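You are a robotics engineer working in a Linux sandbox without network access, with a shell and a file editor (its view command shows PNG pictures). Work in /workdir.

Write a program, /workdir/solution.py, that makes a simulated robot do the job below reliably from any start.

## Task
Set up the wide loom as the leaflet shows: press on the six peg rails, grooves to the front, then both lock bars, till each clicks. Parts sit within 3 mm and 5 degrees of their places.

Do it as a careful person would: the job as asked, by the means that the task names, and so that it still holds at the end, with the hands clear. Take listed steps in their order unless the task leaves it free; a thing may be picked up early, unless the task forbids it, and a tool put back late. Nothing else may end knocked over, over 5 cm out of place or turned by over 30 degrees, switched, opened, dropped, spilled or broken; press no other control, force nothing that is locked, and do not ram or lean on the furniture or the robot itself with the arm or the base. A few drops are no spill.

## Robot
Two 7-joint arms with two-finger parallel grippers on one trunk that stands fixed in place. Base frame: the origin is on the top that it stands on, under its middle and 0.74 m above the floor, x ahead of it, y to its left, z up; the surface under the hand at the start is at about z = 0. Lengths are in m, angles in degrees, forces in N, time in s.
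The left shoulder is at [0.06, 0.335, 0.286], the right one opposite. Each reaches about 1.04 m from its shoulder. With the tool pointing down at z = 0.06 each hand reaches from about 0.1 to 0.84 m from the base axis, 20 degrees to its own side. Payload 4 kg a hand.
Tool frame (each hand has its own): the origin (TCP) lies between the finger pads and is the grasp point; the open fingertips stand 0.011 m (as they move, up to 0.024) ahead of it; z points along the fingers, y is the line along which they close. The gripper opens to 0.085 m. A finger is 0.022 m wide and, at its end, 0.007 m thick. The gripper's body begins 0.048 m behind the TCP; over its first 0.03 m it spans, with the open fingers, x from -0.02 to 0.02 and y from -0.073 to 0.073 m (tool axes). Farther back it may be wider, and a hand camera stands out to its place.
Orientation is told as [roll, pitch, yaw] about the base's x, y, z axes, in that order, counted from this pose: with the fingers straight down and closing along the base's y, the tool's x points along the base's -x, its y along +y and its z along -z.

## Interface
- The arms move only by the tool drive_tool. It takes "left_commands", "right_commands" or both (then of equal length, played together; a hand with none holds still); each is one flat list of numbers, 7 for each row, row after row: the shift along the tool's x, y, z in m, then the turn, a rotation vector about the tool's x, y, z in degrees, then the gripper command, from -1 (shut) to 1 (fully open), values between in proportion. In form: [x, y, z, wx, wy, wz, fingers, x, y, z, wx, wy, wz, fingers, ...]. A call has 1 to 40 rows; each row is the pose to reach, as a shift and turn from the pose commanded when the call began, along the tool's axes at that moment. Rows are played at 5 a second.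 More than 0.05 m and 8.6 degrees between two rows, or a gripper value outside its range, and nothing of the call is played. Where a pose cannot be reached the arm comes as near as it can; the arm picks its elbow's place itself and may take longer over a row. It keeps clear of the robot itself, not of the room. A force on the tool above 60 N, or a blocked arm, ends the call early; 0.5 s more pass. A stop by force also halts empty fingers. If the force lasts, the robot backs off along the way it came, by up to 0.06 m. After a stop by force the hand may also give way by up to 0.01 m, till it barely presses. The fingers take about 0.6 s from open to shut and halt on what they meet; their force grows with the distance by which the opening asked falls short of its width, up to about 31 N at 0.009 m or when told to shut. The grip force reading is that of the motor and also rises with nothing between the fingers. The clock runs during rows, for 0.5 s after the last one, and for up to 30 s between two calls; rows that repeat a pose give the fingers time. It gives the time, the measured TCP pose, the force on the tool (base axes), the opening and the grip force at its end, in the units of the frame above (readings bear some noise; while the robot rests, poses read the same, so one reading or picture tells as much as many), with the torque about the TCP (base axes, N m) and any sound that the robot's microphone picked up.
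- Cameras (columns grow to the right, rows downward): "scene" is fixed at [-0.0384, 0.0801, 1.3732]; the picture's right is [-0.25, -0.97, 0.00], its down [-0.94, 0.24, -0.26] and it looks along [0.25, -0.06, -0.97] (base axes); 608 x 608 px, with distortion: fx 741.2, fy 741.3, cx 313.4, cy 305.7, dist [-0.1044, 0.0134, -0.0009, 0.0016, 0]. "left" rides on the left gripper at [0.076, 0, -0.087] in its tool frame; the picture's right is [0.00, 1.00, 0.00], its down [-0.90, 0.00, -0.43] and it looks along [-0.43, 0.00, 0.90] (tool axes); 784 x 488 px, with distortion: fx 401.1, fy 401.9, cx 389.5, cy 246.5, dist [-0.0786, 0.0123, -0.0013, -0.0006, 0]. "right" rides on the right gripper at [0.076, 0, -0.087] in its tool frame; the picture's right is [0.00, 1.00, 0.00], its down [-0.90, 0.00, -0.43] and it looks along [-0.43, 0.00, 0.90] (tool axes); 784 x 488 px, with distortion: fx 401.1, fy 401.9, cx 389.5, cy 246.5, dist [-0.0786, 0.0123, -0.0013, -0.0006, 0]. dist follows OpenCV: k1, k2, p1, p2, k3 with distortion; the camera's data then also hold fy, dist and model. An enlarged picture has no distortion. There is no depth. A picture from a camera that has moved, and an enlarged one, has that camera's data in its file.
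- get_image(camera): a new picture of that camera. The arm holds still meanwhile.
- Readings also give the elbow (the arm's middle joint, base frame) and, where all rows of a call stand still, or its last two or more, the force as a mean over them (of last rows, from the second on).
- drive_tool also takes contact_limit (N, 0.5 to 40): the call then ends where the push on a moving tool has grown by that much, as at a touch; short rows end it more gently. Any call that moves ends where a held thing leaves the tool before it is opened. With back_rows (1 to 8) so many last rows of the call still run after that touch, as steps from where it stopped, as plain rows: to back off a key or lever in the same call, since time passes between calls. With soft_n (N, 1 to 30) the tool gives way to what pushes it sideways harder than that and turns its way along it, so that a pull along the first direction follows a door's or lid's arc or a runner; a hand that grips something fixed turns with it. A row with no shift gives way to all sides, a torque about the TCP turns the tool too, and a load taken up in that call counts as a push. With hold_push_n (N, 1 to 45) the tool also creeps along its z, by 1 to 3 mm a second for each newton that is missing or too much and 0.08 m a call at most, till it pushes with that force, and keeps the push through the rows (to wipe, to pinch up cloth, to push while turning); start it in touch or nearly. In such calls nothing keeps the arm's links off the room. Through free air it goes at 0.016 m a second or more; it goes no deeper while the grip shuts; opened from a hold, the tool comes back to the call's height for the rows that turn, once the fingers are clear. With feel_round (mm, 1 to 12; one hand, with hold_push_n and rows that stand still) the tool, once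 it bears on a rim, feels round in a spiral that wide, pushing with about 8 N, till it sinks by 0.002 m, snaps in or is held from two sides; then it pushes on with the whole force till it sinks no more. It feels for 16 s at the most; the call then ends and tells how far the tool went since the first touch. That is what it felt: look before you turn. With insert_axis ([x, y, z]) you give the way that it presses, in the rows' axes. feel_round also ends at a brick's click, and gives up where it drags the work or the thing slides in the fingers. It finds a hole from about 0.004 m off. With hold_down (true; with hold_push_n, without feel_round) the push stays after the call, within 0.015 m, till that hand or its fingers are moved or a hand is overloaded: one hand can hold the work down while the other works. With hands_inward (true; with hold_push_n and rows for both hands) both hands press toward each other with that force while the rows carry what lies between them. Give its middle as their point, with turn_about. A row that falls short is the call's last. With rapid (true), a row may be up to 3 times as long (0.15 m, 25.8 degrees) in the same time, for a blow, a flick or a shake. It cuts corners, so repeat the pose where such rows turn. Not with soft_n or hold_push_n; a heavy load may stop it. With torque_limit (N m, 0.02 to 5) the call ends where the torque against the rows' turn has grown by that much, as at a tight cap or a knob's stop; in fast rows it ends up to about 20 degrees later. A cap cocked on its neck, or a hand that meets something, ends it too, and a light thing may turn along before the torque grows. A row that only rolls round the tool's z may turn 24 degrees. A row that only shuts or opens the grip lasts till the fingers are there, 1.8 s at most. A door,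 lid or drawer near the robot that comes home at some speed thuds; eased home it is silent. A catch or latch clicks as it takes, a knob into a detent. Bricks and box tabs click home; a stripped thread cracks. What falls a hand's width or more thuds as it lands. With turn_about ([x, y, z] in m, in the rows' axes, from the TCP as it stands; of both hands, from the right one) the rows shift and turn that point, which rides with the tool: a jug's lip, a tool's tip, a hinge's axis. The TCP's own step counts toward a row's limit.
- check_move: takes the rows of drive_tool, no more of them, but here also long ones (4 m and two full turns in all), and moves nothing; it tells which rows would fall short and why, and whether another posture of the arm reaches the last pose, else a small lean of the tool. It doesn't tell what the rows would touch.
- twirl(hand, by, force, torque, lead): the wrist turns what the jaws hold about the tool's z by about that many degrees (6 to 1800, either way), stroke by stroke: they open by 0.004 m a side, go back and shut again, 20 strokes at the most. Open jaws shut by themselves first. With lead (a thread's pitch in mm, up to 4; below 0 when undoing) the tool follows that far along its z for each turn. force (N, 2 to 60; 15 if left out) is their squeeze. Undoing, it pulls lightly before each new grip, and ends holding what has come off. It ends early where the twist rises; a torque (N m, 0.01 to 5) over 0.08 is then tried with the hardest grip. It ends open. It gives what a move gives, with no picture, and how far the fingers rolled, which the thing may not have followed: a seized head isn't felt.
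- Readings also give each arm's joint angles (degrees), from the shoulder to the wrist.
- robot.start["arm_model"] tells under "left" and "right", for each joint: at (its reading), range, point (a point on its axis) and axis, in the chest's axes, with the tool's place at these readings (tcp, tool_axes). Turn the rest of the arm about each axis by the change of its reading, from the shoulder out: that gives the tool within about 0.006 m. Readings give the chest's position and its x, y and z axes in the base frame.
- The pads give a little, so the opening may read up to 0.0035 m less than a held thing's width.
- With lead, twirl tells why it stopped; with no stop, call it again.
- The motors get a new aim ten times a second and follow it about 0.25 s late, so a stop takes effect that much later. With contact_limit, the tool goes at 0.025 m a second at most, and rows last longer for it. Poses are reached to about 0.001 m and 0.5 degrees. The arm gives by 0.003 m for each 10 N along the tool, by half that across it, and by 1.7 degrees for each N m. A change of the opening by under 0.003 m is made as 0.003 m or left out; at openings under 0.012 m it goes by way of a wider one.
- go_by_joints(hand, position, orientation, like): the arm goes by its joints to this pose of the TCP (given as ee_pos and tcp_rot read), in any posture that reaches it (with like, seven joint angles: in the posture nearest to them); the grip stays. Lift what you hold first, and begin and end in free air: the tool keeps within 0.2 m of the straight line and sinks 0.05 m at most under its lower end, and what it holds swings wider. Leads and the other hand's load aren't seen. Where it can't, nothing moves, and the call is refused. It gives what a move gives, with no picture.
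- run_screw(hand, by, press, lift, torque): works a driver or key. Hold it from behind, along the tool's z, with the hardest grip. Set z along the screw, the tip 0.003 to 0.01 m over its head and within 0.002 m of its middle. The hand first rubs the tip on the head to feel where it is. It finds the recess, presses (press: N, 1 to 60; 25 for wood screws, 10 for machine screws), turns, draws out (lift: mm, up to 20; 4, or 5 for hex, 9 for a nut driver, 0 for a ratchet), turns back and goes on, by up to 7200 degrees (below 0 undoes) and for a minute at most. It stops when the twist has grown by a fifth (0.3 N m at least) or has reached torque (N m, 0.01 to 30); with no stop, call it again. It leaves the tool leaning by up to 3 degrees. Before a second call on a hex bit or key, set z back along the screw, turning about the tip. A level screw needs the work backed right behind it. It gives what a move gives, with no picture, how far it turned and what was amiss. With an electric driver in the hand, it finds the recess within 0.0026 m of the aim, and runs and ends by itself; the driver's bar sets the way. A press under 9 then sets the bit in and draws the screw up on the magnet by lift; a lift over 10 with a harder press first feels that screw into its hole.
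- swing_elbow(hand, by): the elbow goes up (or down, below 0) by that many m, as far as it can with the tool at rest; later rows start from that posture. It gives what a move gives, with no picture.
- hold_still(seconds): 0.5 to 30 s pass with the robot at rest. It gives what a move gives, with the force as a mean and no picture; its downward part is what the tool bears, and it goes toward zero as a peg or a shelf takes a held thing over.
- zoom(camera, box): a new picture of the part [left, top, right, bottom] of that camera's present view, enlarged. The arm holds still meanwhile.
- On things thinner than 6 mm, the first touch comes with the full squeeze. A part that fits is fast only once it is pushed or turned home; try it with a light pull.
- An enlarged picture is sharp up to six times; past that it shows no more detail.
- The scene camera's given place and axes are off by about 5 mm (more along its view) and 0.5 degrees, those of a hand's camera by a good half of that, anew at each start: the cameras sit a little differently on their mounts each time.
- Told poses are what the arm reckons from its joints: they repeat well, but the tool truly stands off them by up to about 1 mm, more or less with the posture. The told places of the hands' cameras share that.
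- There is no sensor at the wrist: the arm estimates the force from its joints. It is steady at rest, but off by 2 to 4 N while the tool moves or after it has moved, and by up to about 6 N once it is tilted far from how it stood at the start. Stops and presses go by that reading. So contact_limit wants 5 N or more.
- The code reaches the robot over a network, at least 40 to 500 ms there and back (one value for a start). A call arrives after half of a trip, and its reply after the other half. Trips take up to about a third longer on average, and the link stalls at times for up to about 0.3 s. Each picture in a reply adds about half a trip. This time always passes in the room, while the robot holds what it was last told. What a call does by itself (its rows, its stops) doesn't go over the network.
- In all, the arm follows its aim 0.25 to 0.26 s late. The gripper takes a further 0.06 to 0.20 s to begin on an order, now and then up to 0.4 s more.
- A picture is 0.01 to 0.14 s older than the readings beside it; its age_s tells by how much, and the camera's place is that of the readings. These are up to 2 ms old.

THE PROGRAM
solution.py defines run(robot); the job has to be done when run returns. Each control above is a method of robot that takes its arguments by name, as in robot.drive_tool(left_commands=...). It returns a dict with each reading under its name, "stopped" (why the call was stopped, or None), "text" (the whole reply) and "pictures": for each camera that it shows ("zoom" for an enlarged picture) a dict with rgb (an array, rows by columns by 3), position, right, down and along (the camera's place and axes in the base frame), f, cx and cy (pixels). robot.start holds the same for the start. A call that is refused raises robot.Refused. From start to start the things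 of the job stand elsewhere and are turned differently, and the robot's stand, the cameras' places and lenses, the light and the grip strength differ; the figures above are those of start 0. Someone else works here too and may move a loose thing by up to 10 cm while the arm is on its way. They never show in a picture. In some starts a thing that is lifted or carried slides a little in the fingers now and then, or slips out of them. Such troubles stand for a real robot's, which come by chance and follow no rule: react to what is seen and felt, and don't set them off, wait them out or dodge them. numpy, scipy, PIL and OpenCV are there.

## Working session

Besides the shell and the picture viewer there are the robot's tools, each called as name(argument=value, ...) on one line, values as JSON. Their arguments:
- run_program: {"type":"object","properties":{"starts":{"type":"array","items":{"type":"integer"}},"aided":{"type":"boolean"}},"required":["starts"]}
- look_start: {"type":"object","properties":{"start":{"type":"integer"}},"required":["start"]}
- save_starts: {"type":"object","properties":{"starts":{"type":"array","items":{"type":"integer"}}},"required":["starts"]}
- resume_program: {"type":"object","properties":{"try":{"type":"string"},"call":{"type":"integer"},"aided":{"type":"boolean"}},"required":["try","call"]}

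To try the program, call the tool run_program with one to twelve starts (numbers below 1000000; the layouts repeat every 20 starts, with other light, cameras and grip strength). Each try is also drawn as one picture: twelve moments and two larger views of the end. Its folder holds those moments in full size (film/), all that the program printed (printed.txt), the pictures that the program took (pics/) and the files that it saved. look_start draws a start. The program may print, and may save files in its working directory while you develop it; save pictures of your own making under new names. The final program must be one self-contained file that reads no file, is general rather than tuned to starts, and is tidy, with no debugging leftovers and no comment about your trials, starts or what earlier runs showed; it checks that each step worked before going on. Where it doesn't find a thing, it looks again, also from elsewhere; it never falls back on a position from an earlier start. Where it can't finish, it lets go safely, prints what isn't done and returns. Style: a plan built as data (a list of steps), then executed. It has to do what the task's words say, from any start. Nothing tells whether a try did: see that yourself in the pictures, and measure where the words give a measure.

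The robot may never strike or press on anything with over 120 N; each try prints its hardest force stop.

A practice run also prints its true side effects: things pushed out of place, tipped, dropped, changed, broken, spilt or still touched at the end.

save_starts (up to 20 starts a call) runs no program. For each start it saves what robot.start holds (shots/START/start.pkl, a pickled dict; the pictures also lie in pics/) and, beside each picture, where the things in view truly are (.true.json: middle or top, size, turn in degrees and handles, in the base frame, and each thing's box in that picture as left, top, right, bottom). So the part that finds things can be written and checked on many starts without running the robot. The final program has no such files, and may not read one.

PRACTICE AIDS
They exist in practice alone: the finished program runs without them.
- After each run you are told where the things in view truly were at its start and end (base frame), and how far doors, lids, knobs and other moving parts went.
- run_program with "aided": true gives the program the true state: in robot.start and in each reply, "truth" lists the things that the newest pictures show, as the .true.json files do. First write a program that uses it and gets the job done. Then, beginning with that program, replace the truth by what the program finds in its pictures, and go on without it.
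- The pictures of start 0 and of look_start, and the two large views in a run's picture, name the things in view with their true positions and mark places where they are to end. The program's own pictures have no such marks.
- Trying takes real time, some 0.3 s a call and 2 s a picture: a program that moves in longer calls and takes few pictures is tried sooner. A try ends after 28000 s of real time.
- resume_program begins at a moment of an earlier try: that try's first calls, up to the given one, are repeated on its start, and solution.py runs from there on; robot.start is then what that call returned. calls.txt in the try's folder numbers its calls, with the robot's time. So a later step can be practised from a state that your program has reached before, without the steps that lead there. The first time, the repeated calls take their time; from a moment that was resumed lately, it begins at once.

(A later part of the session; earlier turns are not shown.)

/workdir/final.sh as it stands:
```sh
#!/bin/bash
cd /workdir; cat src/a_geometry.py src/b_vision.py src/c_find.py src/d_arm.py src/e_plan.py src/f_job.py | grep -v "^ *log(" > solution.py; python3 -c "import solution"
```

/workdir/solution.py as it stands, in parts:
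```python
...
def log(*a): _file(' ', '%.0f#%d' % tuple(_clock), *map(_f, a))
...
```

```bash
cd /workdir && cat src/d_arm.py
```

```text
# ---------------------------------------------------------------- the arms

MIN_STRETCH, MAX_STRETCH = 0.255, 0.715     # shoulder to wrist
LEAST_SHOULDER_LEAN = np.radians(8)         # with the upper arm nearer to upright, the posture flips
MOST_SWING = 60.0                           # of the third joint, which reads 0 with the elbow at its top
MOST_RESET = 100.0                          # of any joint while the tool is to stay where it is
ARM_RADIUS = 0.08
TRUNK_FRONT = 0.10
CARRY_HEIGHT = 0.105                        # of a carried part: its ends clear the loom even if it tips in the fingers
FULL_OPENING = 0.085
NARROW = 0.024                              # opening that leaves the hand camera a free view to both sides
PRESS_STEP = 0.002
LIGHT_PUSH = 14.0
FINGER_SECTIONS = ((0, 11, 7.5), (6, 7, 12), (12, 11, 7.5), (14, 7, 13.3), (25, 11, 13.5), (36, 14, 14),
                   (45, 14, 28))   # distance from the tip, half width, thickness
HAND_CAMERA = block((60, 100), (-25, 25), (-110, -70))
HAND_BULK = np.vstack([HAND_CAMERA, block((-20, 20), (-73, 0, 73), (-48, -78)),
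                       column(0, 0, [(42, -80), (48, -160), (52, -310)])])


def hand_points(opening):
    """Points on and in the gripper, in the tool frame."""
    tip, inner = fingertip_reach(opening) / MM, opening / 2 / MM
    fingers = [block(np.linspace(-half, half, 5), side * np.linspace(inner, inner + thickness, 4), (tip - back,))
               for side in (-1, 1) for back, half, thickness in FINGER_SECTIONS]
    return np.vstack(fingers + [HAND_BULK])


class Trouble(Exception):
    """Something did not work out; the hand is to let go, look and try again."""


@dataclass
class Room:
    """What both arms share: the bounds to keep and what has been heard and felt."""
    front: float = 0.45         # foot of the leaflet that leans back behind the parts
    right: float = -0.48
    clicks: int = 0             # parts that clicked home, less those that popped out again
    lost_at: np.ndarray = None  # where a part was last let go or lost

    def past_front(self, points):
        return (points[:, 0] - self.front - 0.5 * points[:, 2]).max()

    def holds(self, points):
        return self.past_front(points) < 0.01 and points[:, 1].min() > self.right and points[:, 2].min() > 0.03

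    def parking(self, side):
        return np.array([0.30, 0.68, 0.22] if side > 0 else [0.40, max(self.right + 0.13, -0.52), 0.22])


class Chain:
    """Kinematics of one arm, with its elbow kept up."""

    def __init__(self, model, chest):
        self.zero = np.array(model["at"], float)
        self.limits = np.array(model["range"], float)
        self.points = apply(chest, model["point"])
        axes = np.array(model["axis"], float) @ chest[:3, :3].T
        self.axes = axes / np.linalg.norm(axes, axis=1)[:, None]
        self.tool = chest @ rigid(Rotation.from_matrix(np.array(model["tool_axes"]).T).as_matrix(), model["tcp"])
        self.shoulder = np.r_[self.points[0, :2], self.points[1, 2]]
        self.upper_arm, self.forearm = np.linalg.norm(self.points[[3, 5]] - self.points[[1, 3]], axis=1)
        self.wrist = apply(inverse(self.tool), self.points[5])
        self.roll_sense = np.sign(self.axes[6] @ -self.tool[:3, 2])

    def forward(self, angles):
        """Tool pose, joint points and joint axes at some joint angles."""
        turns = Rotation.from_rotvec(self.axes * np.radians(angles - self.zero)[:, None]).as_matrix()
        rotation, offset, points, axes = np.eye(3), np.zeros(3), [], []
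        for point, axis, about in zip(self.points, self.axes, turns):
            points.append(rotation @ point + offset)
            axes.append(rotation @ axis)
            rotation = rotation @ about
            offset = points[-1] - rotation @ point
        return rigid(rotation, offset) @ self.tool, np.array(points), np.array(axes)

    def reach(self, pose):
        """The way from the shoulder to the wrist."""
        return apply(pose, self.wrist) - self.shoulder

    def cramp(self, pose):
        """How far the wrist is inside the zone round the shoulder in which the arm folds up or flips."""
        reach = self.reach(pose)
        out, up = self.upper_arm * np.sin(LEAST_SHOULDER_LEAN), self.upper_arm * np.cos(LEAST_SHOULDER_LEAN)
        folded = np.sqrt(max(MIN_STRETCH ** 2 - reach[2] ** 2, 0))
        upright = out + np.sqrt(max(self.forearm ** 2 - (reach[2] - up) ** 2, 0))
        return max(max(folded, upright) - np.linalg.norm(reach[:2]), 0)

    def correction(self, angles, pose, free=1.0):
        """The least change of the free joints that leads toward a tool pose."""
        tool, points, axes = self.forward(angles)
        error = np.r_[pose[:3, 3] - tool[:3, 3], to_twist(pose @ inverse(tool))[3:]]
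        slopes = np.c_[np.cross(axes, tool[:3, 3] - points), axes].T * free
        step = np.degrees(slopes.T @ np.linalg.solve(slopes @ slopes.T + 1e-5 * np.eye(6), error))
        return step / max(1.0, np.abs(step).max() / 25)

    def solve(self, pose):
        """Joint angles for a tool pose with the elbow at its top, or None."""
        reach = self.reach(pose)
        if not MIN_STRETCH < np.linalg.norm(reach) < MAX_STRETCH:
            return None
        angles = np.array([heading(reach) * np.sign(self.axes[0, 2]), 30, 0, 105, 0, 50, 0])
        angles[6] = -self.roll_sense * heading((inverse(self.forward(angles)[0]) @ pose)[:3, 0])
        for _ in range(25):
            step = self.correction(angles, pose, np.arange(7) != 2)
            angles = wrap(angles + step)
            if np.abs(step).max() < 0.1:
                if abs(angles[4]) > 110:
                    angles[4:] = wrap(angles[4:] * [1, -1, 1] + [180, 0, 180])
                return angles
        return None


class Arm:
    """One arm with its gripper and hand camera."""

    def __init__(self, robot, name, room):
        self.robot, self.name, self.room = robot, name, room
        self.side = 1 if name == "left" else -1
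        start = robot.start
        chest = rigid(np.array(start["chest axes"], float).T, start["chest position"])
        self.chain = Chain(start["arm_model"][name], chest)
        self.gains = white_balance(start["pictures"][name]["rgb"])
        self.mount_error = np.eye(4)
        self.offset = np.zeros(3)   # added to its told positions, so that both arms agree
        self.asked_opening = FULL_OPENING
        self.load = None            # the part in the fingers, posed in the tool frame
        self.parked = False
        self.shunned = []           # tool poses at which something went wrong
        self.read(start)

    def read(self, reply):
        rotation = Rotation.from_euler("xyz", reply[f"{self.name}_tcp_rot"], degrees=True).as_matrix()
        self.pose = rigid(rotation, self.offset + reply[f"{self.name}_ee_pos"]) @ FINGERS_DOWN
        self.angles = np.array(reply[f"{self.name}_joint angles"], float)
        self.force = np.array(reply[f"{self.name}_ft_force"], float)
        self.opening = reply[f"{self.name}_gripper_width"]
        heard = str(reply.get("heard") or "")
        self.room.clicks += ("snap" in heard or "click" in heard) - ("pop" in heard)
        return reply

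    def look(self):
        picture = self.robot.get_image(camera=self.name)["pictures"][self.name]
        picture = dict(picture, position=self.offset + picture["position"])
        return View(picture, self.gains, self.mount_error).without_fingers(self.pose, self.opening)

    def margins(self, angles):
        """By how much a posture keeps off the joints' ends, a far swing of the elbow, the side wall and the trunk."""
        elbow, wrist = self.chain.forward(angles)[1][[3, 5]]
        low, high = self.chain.limits.T
        return np.r_[angles - low - 3, high - 3 - angles, MOST_SWING - abs(angles[2]),
                     min(elbow[1], wrist[1]) - ARM_RADIUS - self.room.right, wrist[0] - TRUNK_FRONT]

    def posture(self, pose):
        """Joint angles for a tool pose; None where the arm cannot or must not go."""
        near_other = np.linalg.norm(pose[:2, 3] - self.room.parking(-self.side)[:2]) < 0.24
        angles = self.chain.solve(pose) if self.room.holds(apply(pose, HAND_BULK)) and not near_other else None
        return angles if angles is not None and abs(angles[5]) > 10 and self.margins(angles).min() > 0 else None

    def strain(self, pose):
        """How awkward a tool pose is; infinite where there is no posture for it."""
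        angles = self.posture(pose)
        if angles is None:
            return np.inf
        reach = self.chain.reach(pose)
        stretch, ahead, bend = np.linalg.norm(reach), (self.chain.shoulder + reach)[0] - TRUNK_FRONT, abs(angles[5])
        offs = (to_twist(inverse(pose) @ other) / spread([30, 30, 80], [20, 20, 20]) for other in self.shunned)
        return (3 * (angles[6] / 170) ** 6 + 40 * max(0.275 - stretch, 0) + 10 * max(stretch - 0.6, 0)
                + 0.05 * max(22 - bend, 0) + 0.05 * max(bend - 100, 0) + 0.7 * (angles[5] < 0)
                + 60 * self.chain.cramp(pose) + 30 * max(0.04 - ahead, 0)
                + sum(2.5 * np.exp(-off @ off) for off in offs))

    def foresee(self, poses):
        """The postures along some poses, as far as the elbow and the joints stay in bounds.

        The robot reaches each pose by the least change of its joints, so its elbow wanders on the way.
        """
        postures, angles, least = [], self.angles, np.minimum(self.margins(self.angles), 0)
        for pose in poses:
            for _ in range(3):
                angles = angles + self.chain.correction(angles, pose)
            if (self.margins(angles) < least).any():
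                break
            postures.append(angles)
        return postures

    def halts(self, start, goal):
        """How often the elbow has to be brought back while carrying a part between two poses; infinite if in vain."""
        stand_in, postures = copy.copy(self), []
        start, *arrival = [shift(z=CARRY_HEIGHT) @ start] + [shift(z=z) @ goal for z in np.linspace(CARRY_HEIGHT, 0, 4)]
        for count in range(3):
            stand_in.pose, stand_in.angles = start, self.posture(start)
            if stand_in.angles is None or postures and np.abs(stand_in.angles - postures[-1]).max() > MOST_RESET:
                break
            poses = stand_in.route(arrival[0], 0.05)
            postures = stand_in.foresee(poses + arrival[1:])
            if len(postures) == len(poses + arrival[1:]):
                return count
            postures = postures[:len(poses)]
            start = poses[len(postures) - 1] if postures else start
        return np.inf

    def play(self, poses, opening=None, **options):
        """Drive through closely spaced tool poses in one call; returns why it stopped early, if it did."""
        if opening is not None:
            self.asked_opening = opening
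        fingers = float(np.clip(2 * self.asked_opening / FULL_OPENING - 1, -1, 1))
        rows = []
        for pose in poses:
            twist = to_twist(inverse(self.pose) @ pose)
            rows += [*map(float, twist[:3]), *map(float, np.degrees(twist[3:])), fingers]
        self.parked = False
        try:
            stopped = self.read(self.robot.drive_tool(**{f"{self.name}_commands": rows}, **options))["stopped"]
        except self.robot.Refused as refusal:
            raise Trouble(f"a move of the {self.name} arm was refused: {refusal}")
        if self.load is not None and ("left the tool" in (stopped or "") or self.opening < 0.0025):
            lost, self.load = self.load, None
            self.room.lost_at = (self.pose @ lost.pose)[:3, 3]
            raise Trouble(f"the {lost.colour} part slipped out of the fingers")
        return stopped

    def grip(self, opening):
        self.play([self.pose] * 3, opening)

    def straight_way(self, goal, angles, shares):
        """Poses straight toward a goal, turning the way that the wrist allows and bent round the shoulder."""
        start = self.pose
        swing = wrap(heading(goal[:3, 1]) - heading(start[:3, 1]))
        sweep = wrap(heading(self.chain.reach(goal)) - heading(self.chain.reach(start)))
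        if angles is not None:
            swing += 360 * round((self.chain.roll_sense * (angles[6] - self.angles[6]) + sweep - swing) / 360)
        rest = to_twist(inverse(turn("z", swing) @ start) @ goal)[3:]
        cramps = [self.chain.cramp(pose) for pose in (start, goal)]
        for share in shares:
            pose = turn("z", share * swing) @ start @ from_twist(np.r_[0, 0, 0, share * rest])
            pose[:3, 3] = (1 - share) * start[:3, 3] + share * goal[:3, 3]
            if abs(sweep) > 5:
                outward = turn("z", heading(self.chain.reach(pose)))[:3, 0]
                pose[:3, 3] += outward * max(self.chain.cramp(pose) - np.interp(share, (0, 1), cramps), 0)
            yield pose

    def joint_way(self, goal, angles, shares):
        """Poses toward a goal that lead the wrist through its stretched position to its other side."""
        model_error = to_twist(inverse(self.chain.forward(self.angles)[0]) @ self.pose)
        for share in shares:
            between = (1 - share) * self.angles + share * angles
            pose = self.chain.forward(between)[0] @ from_twist((1 - share) * model_error)
            pose[2, 3] = max(pose[2, 3], min(self.pose[2, 3], goal[2, 3]))
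            yield pose

    def route(self, goal, step):
        """Evenly spaced poses on the way to a goal through free air, kept away from the leaflet."""
        far = np.abs(to_twist(inverse(self.pose) @ goal) / spread([60, 60, 200], [8, 8, 8])).max() > 1
        angles = self.chain.solve(goal) if far else None
        bends_over = angles is not None and angles[5] * self.angles[5] < 0
        way = list((self.joint_way if bends_over else self.straight_way)(goal, angles, np.linspace(0, 1, 41)))
        bulk = np.vstack([hand_points(self.opening)] + ([] if self.load is None else [self.load.points]))
        allowed = max(0, *(self.room.past_front(apply(pose, bulk)) for pose in (self.pose, goal)))
        for pose in way:
            pose[0, 3] -= max(self.room.past_front(apply(pose, bulk)) - allowed, 0)
        twists = np.array([to_twist(inverse(a) @ b) for a, b in zip(way, way[1:])])
        travel, turning = np.linalg.norm(twists[:, :3], axis=1), np.degrees(np.linalg.norm(twists[:, 3:], axis=1))
        rows = np.r_[0, np.cumsum(np.maximum(travel / step + turning / 30, turning / 7.5) + 1e-6)]
        marks = np.interp(np.linspace(0, rows[-1], int(rows[-1]) + 2)[1:-1], rows, np.arange(len(way)))
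        return [way[int(mark)] @ from_twist(twists[int(mark)] * (mark % 1)) for mark in marks] + [goal]

    def follow(self, poses, opening=None):
        """Drive along some poses; tells whether the arm got to their end."""
        stopped = self.play([*poses, poses[-1]], opening)
        if stopped:
            self.shunned.append(poses[-1])
            raise Trouble(f"the {self.name} arm was {stopped}")
        off = to_twist(inverse(self.pose) @ poses[-1])
        return np.linalg.norm(off[:3]) < 0.006 and np.linalg.norm(off[3:]) < 0.05

    def move(self, goal, opening=None):
        """Go to a pose in short legs, bringing the elbow back wherever the posture would leave its bounds."""
        for _ in range(4):
            poses = self.route(goal, 0.035)
            while (leg := poses[:len(self.foresee(poses[:14]))]) and self.follow(leg, opening):
                poses = poses[len(leg):]
            if not poses:
                return
            self.straighten()
        self.shunned.append(goal)
        raise Trouble(f"the {self.name} arm fell short")

    def line(self, goal, step):
        """Evenly spaced poses on the straight line to a goal nearby."""
        twist = to_twist(inverse(self.pose) @ goal)
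        rows = int(min(np.linalg.norm(twist[:3]) / step + np.degrees(np.linalg.norm(twist[3:])) / 5, 35)) + 1
        return [self.pose @ from_twist(twist * share) for share in np.linspace(0, 1, rows + 1)[1:]]

    def slide(self, goal, step=0.015):
        """A short, straight move close to things."""
        self.follow(self.line(goal, step))

    def rise_to(self, height, step=0.025):
        if self.pose[2, 3] < height - 0.003:
            self.slide(shift(z=height - self.pose[2, 3]) @ self.pose, step)

    def lower(self, goal):
        """Go down to a pose, stopping at a touch; returns the height that is left."""
        self.play(self.line(goal, 0.005) + [goal], contact_limit=9)
        return self.pose[2, 3] - goal[2, 3]

    def press(self, height, rub, most):
        """Push straight down, rubbing round while the push is light, up to a click or a force; then ease off."""
        top, rest, clicks = self.pose[2, 3], self.force[2], self.room.clicks
        round_trip = [(rub * np.cos(a), rub * np.sin(a)) for a in np.radians(np.arange(0, 361, 45))] + [(0, 0)] * 2
        asked = height - PRESS_STEP
        stopped = self.play([shift(z=-asked * share) @ self.pose for share in np.linspace(0, 1, 9)[1:]])
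        while not stopped and self.room.clicks <= clicks and self.force[2] - rest < most and asked < height + 0.02:
            places = round_trip if self.force[2] - rest < LIGHT_PUSH else [(0, 0)] * 3
            depths = np.minimum(np.linspace(0.3, 1.3, len(places)), 1) * PRESS_STEP
            stopped = self.play([shift(x, y, -depth) @ self.pose for (x, y), depth in zip(places, depths)])
            asked += PRESS_STEP
            log('press', round((top - self.pose[2, 3] - height) * 1e3, 1), self.force, self.room.clicks)
        ease = asked - (top - self.pose[2, 3]) - 0.0015
        if not stopped and ease > 0:
            self.play([shift(z=ease * share) @ self.pose for share in (0.4, 0.8, 1, 1)])

    def rest_pose(self):
        place = self.room.parking(self.side)
        return pointing_down(place, heading(place - self.chain.shoulder) + 180)

    def straighten(self):
        """Bring the elbow back to its top, with the tool staying about where it is if the arm allows."""
        self.rise_to(0.14)
        for height in (self.pose[2, 3], 0.26):
            self.rise_to(height)
            pose = shift(x=-max(self.room.past_front(apply(self.pose, HAND_BULK)) + 0.02, 0)) @ self.pose
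            angles = self.posture(pose)
            if angles is not None and np.abs(angles - self.angles).max() < MOST_RESET:
                break
        else:
            pose = self.rest_pose()
        orientation = Rotation.from_matrix((pose @ FINGERS_DOWN)[:3, :3]).as_euler("xyz", degrees=True)
        log('straighten', self.name, self.angles, self.pose, pose, self.load is not None)
        try:
            self.read(self.robot.go_by_joints(hand=self.name, position=(pose[:3, 3] - self.offset).tolist(),
                                              orientation=orientation.tolist(), like=self.chain.solve(pose).tolist()))
        except self.robot.Refused as refusal:
            print(f"the {self.name} arm keeps its posture: {refusal}")

    def settle_at(self, goal, opening=None):
        """Go to a pose and arrive with the elbow near its top."""
        self.move(goal, opening)
        if abs(self.angles[2]) > 25:
            self.straighten()
            self.move(goal)

    def park(self):
        if not self.parked:
            self.rise_to(0.13)
            self.settle_at(self.rest_pose(), NARROW if self.load is None else None)
            self.parked = True
```

```bash
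cd /workdir && cat src/b_vision.py src/c_find.py
```

```text
# ---------------------------------------------------------------- pictures

# In the plane of redness and blueness: hue, chroma of the full colour, strictness about the hue.
TINTS = {"pink": (20, 0.16, 1.0), "purple": (60, 0.20, 1.0), "blue": (114, 0.22, 0.75),
         "mint": (196, 0.05, 0.4), "wood": (315, 0.08, 0.6)}


def fingertip_reach(opening):
    """How far the fingertips stand ahead of the TCP."""
    return 0.024 - 0.013 * ((opening / 2 - 0.005) / 0.0375) ** 2


def white_balance(rgb):
    """Channel gains that make the pale table top neutral."""
    pixels = rgb.reshape(-1, 3)[::7].astype(float)
    high, low = pixels.max(1), pixels.min(1)
    pale = pixels[(high - low < 0.3 * high) & (low > 70) & (high < 250)]
    return 1 / np.median(pale / pale[:, 1:2], axis=0) if len(pale) > 100 else np.ones(3)


def unclipped(red, green, blue, white):
    """Colour channels with the hue of overexposed pink (pale) and purple (deep) restored."""
    pale = green > 0.7 * white
    return (np.where(pale & (red > 0.98 * white), np.maximum(red, green + 2.7 * (blue - green)), red), green,
            np.where(~pale & (blue > 0.98 * white), np.maximum(blue, green + 1.7 * (red - green)), blue))


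def lookup(image, pixels, how=cv2.INTER_NEAREST):
    image = image.view(np.uint8) if image.dtype == bool else image
    return cv2.remap(image, pixels[..., 0].astype(np.float32), pixels[..., 1].astype(np.float32), how)


class View:
    """An undistorted picture with its camera's pose, its colour masks and its usable area."""

    def __init__(self, picture, gains, mount_error=np.eye(4)):
        left, _, right = np.linalg.svd(np.c_[picture["right"], picture["down"], picture["along"]])
        self.told = rigid(left @ right, picture["position"])
        self.pose = self.told @ mount_error
        border = 24
        height, width = picture["rgb"].shape[:2]
        self.focal = np.array([picture["f"], picture.get("fy", picture["f"])], float)
        self.centre = np.array([picture["cx"], picture["cy"]], float) + border
        raw, flat = ([[self.focal[0], 0, c[0]], [0, self.focal[1], c[1]], [0, 0, 1]]
                     for c in (self.centre - border, self.centre))
        us, vs = cv2.initUndistortRectifyMap(
            np.array(raw), np.array(picture.get("dist", np.zeros(5)), float), None, np.array(flat),
            (width + 2 * border, height + 2 * border), cv2.CV_32FC1)
        white = 255 * gains.min()
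        self.rgb = cv2.remap(np.minimum(picture["rgb"] * gains, white).astype(np.float32), us, vs, cv2.INTER_LINEAR)
        self.glare = cv2.dilate(cv2.GaussianBlur(self.rgb.min(2), (0, 0), 1), np.ones((7, 7))) > 0.95 * white
        self.usable = (us > 1) & (us < width - 2) & (vs > 1) & (vs < height - 2)

        red, green, blue = unclipped(*cv2.split(cv2.GaussianBlur(self.rgb, (0, 0), 0.7)), white)
        total = red + green + blue + 30
        redness, blueness = (red - green) / total, (blue - green) / total
        self.strength = {}
        for colour, (hue, chroma, strictness) in TINTS.items():
            cos, sin = np.cos(np.radians(hue)), np.sin(np.radians(hue))
            along, across = cos * redness + sin * blueness, cos * blueness - sin * redness
            self.strength[colour] = np.clip((along - strictness * np.abs(across)) / chroma, 0, 1).astype(np.float32)
        self.strength["grey"] = np.clip(1 - 1.3 * self.strength["mint"] - self.strength["pink"]
                                        - self.strength["blue"] - self.strength["purple"], 0, 1)

    def mask(self, colour):
        return self.strength[colour] > 0.55

    def project(self, points):
        """Pixels and depths of points given in the base frame."""
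        local = apply(inverse(self.pose), points)
        depth = np.maximum(local[..., 2], 1e-3)
        return local[..., :2] / depth[..., None] * self.focal + self.centre, depth

    def paint(self, pieces):
        """Mask of the area that some convex pieces (base frame) cover."""
        mask = np.zeros(self.usable.shape, np.uint8)
        for corners in pieces:
            pixels, depth = self.project(corners)
            if depth.min() > 0.01:
                hull = cv2.convexHull(np.round(pixels * 8).astype(np.int32))
                cv2.fillConvexPoly(mask, hull, 1, shift=3)
        return mask > 0

    def without(self, pieces, margin=2):
        """The same view with the area of some convex pieces left out."""
        rest, kernel = copy.copy(self), np.ones((2 * margin + 1,) * 2, np.uint8)
        rest.usable = self.usable & (cv2.dilate(self.paint(pieces).view(np.uint8), kernel) == 0)
        return rest

    def without_fingers(self, tool, opening):
        tip, inner = fingertip_reach(opening) / MM, opening / 2 / MM
        pieces = []
        for side in (-1, 1):
            def section(half_width, near, far, z):
                return block((-half_width, half_width), (side * near, side * far), (z,))
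            knuckle = section(15, inner + 4, inner + 23, tip - 38)
            pieces += [np.vstack([section(11.5, inner, inner + 9, tip + 0.5),
                                  section(11.5, inner, inner + 18, tip - 38)]),
                       np.vstack([knuckle, section(20, 8, 74, -55)])]
        return self.without([apply(tool, piece) for piece in pieces])


# ---------------------------------------------------------------- fitting a shape to pictures

def outline(view, shape, pose, gap=2.5):
    """Visible points of a shape's outline: own-frame place, pixel, outward normal and solid."""
    hulls, found = [], []
    for index, solid in enumerate(shape):
        pixels, depth = view.project(apply(pose, solid.corners))
        if depth.min() < 0.02:
            continue
        first = cv2.convexHull(pixels.astype(np.float32), returnPoints=False).ravel()
        second = np.roll(first, -1)
        side = pixels[second] - pixels[first]
        length = np.linalg.norm(side, axis=1) + 1e-9
        normal = np.c_[side[:, 1], -side[:, 0]] / length[:, None]
        hulls.append((index, normal, (normal * pixels[first]).sum(1)))
        ends = np.cumsum(length)
        along = np.arange(gap / 2, ends[-1], gap * (1 if solid.layer else 2))
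        edge = np.searchsorted(ends, along)
        a, b = first[edge], second[edge]
        share = 1 - (ends[edge] - along) / length[edge]
        in_space = share * depth[a] / (share * depth[a] + (1 - share) * depth[b])
        found.append(np.c_[solid.corners[a] + in_space[:, None] * (solid.corners[b] - solid.corners[a]),
                           pixels[a] + share[:, None] * side[edge], normal[edge],
                           np.full(len(edge), index)])
    found = np.vstack(found + [np.zeros((0, 8))])
    found = found[((found[:, 3:5] > 0) & (found[:, 3:5] < view.usable.shape[::-1])).all(1)]
    if len(found):
        found = found[lookup(view.usable, found[None, :, 3:5])[0] > 0]
    owner = found[:, 7].astype(int)
    layers = np.array([solid.layer for solid in shape])
    seen = np.ones(len(found), bool)
    for index, normal, offset in hulls:
        below = (owner != index) & (layers[owner] <= layers[index])
        for out in (1.0, 3.0):
            seen &= ~(below & ((found[:, 3:5] + out * found[:, 5:7]) @ normal.T < offset + 0.5).all(1))
    return found[seen, :3], found[seen, 3:5], found[seen, 5:7], owner[seen]


def edge_offsets(view, pixels, normals, colours, reach):
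    """Distance along each normal to the nearest place where the colour ends (nan if none)."""
    steps = np.arange(-reach - 3, reach + 3.01, 0.5)
    lines = pixels[:, None] + steps[None, :, None] * normals[:, None]
    strength = np.zeros(lines.shape[:2])
    for colour in set(colours):
        strength[colours == colour] = lookup(view.strength[colour], lines[colours == colour], cv2.INTER_LINEAR)
    usable = lookup(view.usable, lines) > 0
    total = np.c_[np.zeros(len(lines)), np.cumsum(strength, 1)]
    k = np.arange(6, len(steps) - 6)
    before, after = (total[:, k + 1] - total[:, k - 3]) / 4, (total[:, k + 5] - total[:, k + 1]) / 4
    drop = before - after
    is_end = ((drop > 0.2) & (after < 0.6 * before) & (drop >= maximum_filter1d(drop, 7, axis=1))
              & usable[:, k - 6] & usable[:, k + 6])
    offsets = steps[k[np.where(is_end, np.abs(steps[k]), 1e3).argmin(1)]] + 0.25
    for _ in range(3):
        across = offsets[:, None] + np.linspace(-2.25, 2.25, 10)
        profile = lookup(view.rgb, pixels[:, None] + across[..., None] * normals[:, None], cv2.INTER_LINEAR)
        outer = profile[:, -2:].mean(1)
        contrast = profile[:, :2].mean(1) - outer
        cover = np.einsum("nkc,nc->nk", profile[:, 2:-2] - outer[:, None], contrast)
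        offsets += 0.5 * np.clip(cover / ((contrast ** 2).sum(1)[:, None] + 1), 0, 1).sum(1) - 1.5
    return np.where(is_end.any(1), offsets, np.nan)


def edge_terms(view, shape, pose, reach):
    """Edge offsets, their derivatives by a twist of the shape, and their weights.

    A part's lower edges count less: the glossy sides above them mirror what it stands on.
    A pale edge that is missing does not count at all where the picture is overexposed.
    """
    points, pixels, normals, owner = outline(view, shape, pose)
    if not len(points):
        return np.zeros(0), np.zeros((0, 6)), np.zeros(0)
    colours = np.array([s.colour for s in shape])[owner]
    offsets = edge_offsets(view, pixels, normals, colours, reach)
    kept = np.isfinite(offsets) | ~np.isin(colours, ("mint", "grey")) | (lookup(view.glare, pixels[None])[0] == 0)
    points, normals, owner, offsets = points[kept], normals[kept], owner[kept], offsets[kept]
    relative = inverse(view.pose) @ pose
    local = apply(relative, points)
    slope = normals * view.focal / local[:, 2:]
    slope = np.c_[slope, -(slope * local[:, :2]).sum(1) / local[:, 2]] @ relative[:3, :3]
    soles = np.array([(s.corners @ pose[2, :3]).min() if s.layer > 1 else -np.inf for s in shape])
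    weights = np.array([s.weight for s in shape])[owner] * np.where(points @ pose[2, :3] < soles[owner] + MM, 0.35, 1)
    return offsets, np.c_[slope, np.cross(points, slope)], weights


@dataclass
class Fit:
    pose: np.ndarray
    match: float    # share of the outline that lies on an edge of its colour, in the worst view
    misfit: float   # mean capped square of the edge offsets
    points: int

    def holds(self, match=0.6, points=80):
        return self.match >= match and self.points >= points


def best_supported(fits):
    """Of some fits of the plate, the one with the most outline in its favour; None if none holds."""
    return max((result for result in fits if result is not None and result.holds(0.6, 150)),
               key=lambda result: result.points * (result.match - 0.5), default=None)


def fit(shape, views, guess, error, reaches=(10, 5, 3, 2), tolerance=1.5):
    """Move a shape from a guessed pose until its outline lies on the pictures' edges.

    A seventh unknown takes up how much the lens fattens or thins every outline.
    """
    to_level = np.eye(7)
    to_level[:3, :3] = to_level[3:6, 3:6] = (inverse(levelled(guess)) @ guess)[:3, :3]
    stiffness = to_level.T @ np.diag(np.r_[error, 0.25] ** -2.0) @ to_level
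    pose = guess
    for reach in reaches:
        offsets, slopes, weights = map(np.concatenate, zip(*(edge_terms(v, shape, pose, reach) for v in views)))
        hit = np.isfinite(offsets)
        offsets, slopes, weights = offsets[hit], np.c_[slopes[hit], np.ones(hit.sum())], weights[hit]
        away, step = np.r_[to_twist(inverse(guess) @ pose), 0], np.zeros(7)
        for scale in (reach, reach / 2, reach / 4, reach / 4):
            trust = weights ** 2 / (1 + ((offsets - slopes @ step) / scale) ** 2) / 2
            step = np.linalg.solve((slopes.T * trust) @ slopes + stiffness,
                                   (slopes.T * trust) @ offsets - stiffness @ away)
        pose = pose @ from_twist(step[:6])
    terms = [edge_terms(view, shape, pose, 3) for view in views]
    terms = [(np.fmin(np.abs(offsets), tolerance), weights) for offsets, _, weights in terms if len(offsets) >= 30]
    if not terms:
        return Fit(pose, 0.0, np.inf, 0)
    gaps, weights = map(np.concatenate, zip(*terms))
    match = min(np.average(g < tolerance, weights=w) for g, w in terms)
    return Fit(pose, match, np.average(gaps ** 2, weights=weights), len(gaps))


# ---------------------------------------------------------------- finding things

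ON_LEVEL = spread([6, 6, 0.2], [0.15, 0.3, 4])
ANYHOW = spread([10, 10, 10], [4, 25, 5])
CELL = 0.002
TABLE_GRID = np.stack(np.meshgrid(np.arange(0.04, 0.60, CELL), np.arange(-0.66, 0.82, CELL), [PLATE_TOP],
                                  indexing="ij"), axis=-1)[:, :, 0]


def patches(view, mask, least_area, bridge=0.0):
    """Patches of a mask, joined across gaps, as points on the plate's level; largest first."""
    top_view = lookup(mask & view.usable, np.clip(view.project(TABLE_GRID)[0], -1, 9999))
    top_view = cv2.morphologyEx(top_view, cv2.MORPH_OPEN, np.ones((2, 2), np.uint8))
    disc = cv2.getStructuringElement(cv2.MORPH_ELLIPSE, (2 * int(bridge / CELL / 2) + 1,) * 2)
    labels = cv2.connectedComponents(cv2.dilate(top_view, disc))[1] * top_view
    areas = np.bincount(labels.ravel()) * CELL ** 2
    return [TABLE_GRID[labels == i][:, :2] for i in np.argsort(-areas) if i and areas[i] >= least_area]


def strips(view, colour, known=()):
    """Straight, narrow stretches of a colour outside some known pieces: (middle, heading, length)."""
    explained = cv2.dilate(view.paint(known).view(np.uint8), np.ones((7, 7), np.uint8)) > 0
    joined = cv2.morphologyEx(view.mask(colour).view(np.uint8), cv2.MORPH_CLOSE, np.ones((3, 3), np.uint8)) > 0
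    angles = np.radians(np.arange(0, 180, 2))
    normals = np.c_[-np.sin(angles), np.cos(angles)]
    found = []
    for points in patches(view, joined & ~explained, 3e-4, 0.032):
        for _ in range(4):
            if len(points) * CELL ** 2 < 3e-4:
                break
            across = (points - points.mean(0)) @ normals.T
            bins = np.arange(-0.2, 0.2, CELL)
            fill = np.array([np.convolve(np.histogram(a, bins)[0], [1, 2, 3, 3, 3, 2, 1], "same") for a in across.T])
            best, place = np.unravel_index(fill.argmax(), fill.shape)
            off = np.abs(across[:, best] - bins[place] - CELL / 2)
            core = points[off < 0.010]
            axis = np.linalg.svd(core - core.mean(0), full_matrices=False)[2][0]
            low, high = np.percentile((core - core.mean(0)) @ axis, [0.5, 99.5])
            if high - low > 0.04 and np.sum((off > 0.018) & (off < 0.028)) < 0.35 * len(core):
                found.append((np.r_[core.mean(0) + axis * (low + high) / 2, PLATE_TOP], heading(axis), high - low))
            points = points[off > 0.020]
    return found


def identify(view, colour, strip):
    """The part, lying on any side, that best explains a strip; None if there is none."""
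    kind = KINDS[colour]
    middle, angle, length = strip
    axis, spare = turn("z", angle)[:3, 0], (kind.length - length) / 2
    middles = [middle] if abs(spare) < 0.012 else [middle + spare * axis, middle - spare * axis]
    if spare < -0.005:
        middles.append(middle + (view.pose[:3, 3] - middle) * (1 - kind.length / length))
    best = None
    for rolls in ((0, 90, -90), (45, -45, 180, 135, -135)):
        for place, roll in itertools.product(middles, rolls):
            guess = shift(*place) @ turn("z", angle - 90) @ turn("y", roll) @ shift(z=-0.006)
            result = fit(kind.shape, [view], guess, ANYHOW, (14, 8, 5, 3, 2))
            plausible = -0.006 < Part(colour, result.pose).lowest < 0.055 and abs(result.pose[2, 1]) < 0.5
            if plausible and result.holds(0.55, 120) and (best is None or result.misfit < best.misfit):
                best = result
        if best is not None and best.holds(0.88):
            break
    return best and Part(colour, best.pose)


def refit(part, views):
    """The best fit of a part near its place, starting from how it was seen and from lying flat on each level."""
    middle = apply(part.pose, [0, 0, 0.006])
    bearing = rigid(levelled(part.pose)[:3, :3])
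    guesses = [shift(*middle[:2], level + 0.006) @ bearing @ turn("y", roll) @ shift(z=-0.006)
               for level in LEVELS for roll in (0, 90, -90)]
    results = [fit(part.kind.shape, views, guess, ANYHOW, (12, 8, 5, 3, 2)) for guess in [part.pose] + guesses]
    return min(results, key=lambda result: result.misfit + 0.1 * (result.pose[2, 2] < 0.95))


def settle(part, views):
    """Put a part's pose flat on its support if that is how it rests."""
    pose, side = part.pose, part.side
    if abs(pose[2, 1]) < 0.025 and abs(part.roll - side) < 7 and abs(side) < 180:
        for level in LEVELS:
            height = level + (part.kind.width / 2 if side else 0)
            if abs(pose[2, 3] - height) < 0.003:
                flat = shift(z=height - pose[2, 3]) @ levelled(pose) @ turn("y", side)
                refined = levelled(fit(part.kind.shape, views, flat, ON_LEVEL, (5, 3, 2)).pose)
                part.pose = shift(z=height - refined[2, 3]) @ refined @ turn("y", side)


def groove_evidence(kind, view, pose):
    """How much better a rail fits a view as posed than end for end (the pegs are cut open at the front)."""
    posed, other = (fit(kind.shape, [view], p, spread([2, 2, 1], [0.5, 3, 1]), (3, 2, 2))
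                    for p in (pose, pose @ END_FOR_END))
    return (other.misfit - posed.misfit) * posed.points if posed.holds() or other.holds() else 0.0


def mint_patch(view):
    """Points of the plate's top in a view, or None."""
    found = patches(view, view.mask("mint"), 2e-4)
    if not found or sum(map(len, found)) * CELL ** 2 < 0.006:
        return None
    middle = found[0].mean(0)
    return np.vstack([p for p in found if np.linalg.norm(p.mean(0) - middle) < 0.13])


def corner_guesses(view):
    """Poses of the plate in every turn at every corner of the mint patch."""
    points, guesses = mint_patch(view), []
    if points is None:
        return guesses
    corners = cv2.boxPoints(cv2.minAreaRect((points / MM).astype(np.float32))) * MM
    angle, middle = heading(corners[1] - corners[0]), corners.mean(0)
    for quarter, corner in itertools.product(range(4), corners):
        frame = turn("z", angle + 90 * quarter)
        own = np.sign((corner - middle) @ frame[:2, :2]) * [0.11, 0.10]
        guess = shift(*(corner - frame[:2, :2] @ own), PLATE_TOP) @ frame
        if all(np.abs(guess - other).max() > 0.006 for other in guesses):
            guesses.append(guess)
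    return guesses


def arrow_guesses(view):
    """Poses of the plate that put two neighbouring blue arrows on two small blue spots."""
    spots = [points.mean(0) for points in patches(view, view.mask("blue"), 2e-5) if len(points) * CELL ** 2 < 1e-4]
    lanes = [x * MM for x, colour in LANES if colour == "blue"]
    return [shift(*first, PLATE_TOP) @ turn("z", heading(second - first)) @ shift(-left, MM)
            for first, second in itertools.permutations(spots[:8], 2) for left, right in zip(lanes, lanes[1:])
            if abs(np.linalg.norm(second - first) - (right - left)) < 0.004]


def find_plate(view, shape):
    """The best fit of the plate to a view, wherever it lies; None if there is none."""
    return best_supported(fit(shape, [view], guess, spread([10, 10, 5], [0.5, 0.5, 4]), (20, 12, 6, 3, 2))
                          for guess in corner_guesses(view) + arrow_guesses(view))


def find_board(views, parts):
    """The pose of the board that some parts lie on, or None."""
    rails = [part for part in parts if part.kind.has_front]
    if not rails or not views:
        return None
    middle = np.mean([part.pose[:2, 3] for part in parts], axis=0)
    guesses = [shift(*middle, LEVELS[1]) @ rigid(levelled(rail.pose)[:3, :3]) @ shift(across)
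               for rail in rails for across in (-0.02, 0.02)]
    best = min((fit(BOARD, views, guess, spread([30, 30, 0.2], [0.1, 0.1, 6]), (40, 40, 20, 10, 5, 3), 3)
                for guess in guesses), key=lambda result: result.misfit)
    log('board', best, best.pose)
    return shift(z=LEVELS[1] - best.pose[2, 3]) @ levelled(best.pose) if best.holds(0.6) else None


def solve_mount(sightings):
    """A hand camera's mounting error from (told camera pose, plate in the camera's frame) pairs.

    Returns the error, the plate's pose and the largest disagreement between the sightings.
    """
    first = levelled(sightings[0][0] @ sightings[0][1])
    first[2, 3] = PLATE_TOP

    def unpack(x):
        return from_twist(x[:6]), first @ shift(x[6], x[7]) @ turn("z", np.degrees(x[8]))

    def gaps(x):
        mount, plate = unpack(x)
        return np.concatenate([apply(told @ mount @ seen, PLATE_CORNERS) - apply(plate, PLATE_CORNERS)
                               for told, seen in sightings]).ravel()

    prior = spread([4, 4, 4], [0.5, 0.5, 0.5])
    x = least_squares(lambda x: np.r_[gaps(x) / 0.0005, x[:6] / prior], np.zeros(9), x_scale=0.001).x
    return *unpack(x), np.abs(gaps(x)).max()
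```

```bash
cd /workdir && ./final.sh && grep -c "log(" solution.py; awk 'length>120' solution.py | wc -l; wc -l solution.py; grep -n "open(\|pickle\|truth\|imwrite\|np.load\|np.save" solution.py; python3 -m pyflakes solution.py 2>&1 | head; md5sum solution.py; cp solution.py final_v2.py
```

```text
0
0
1709 solution.py
python3.13: No module named pyflakes
f2aa328d0aeba871151edaf43ce08595  solution.py
```

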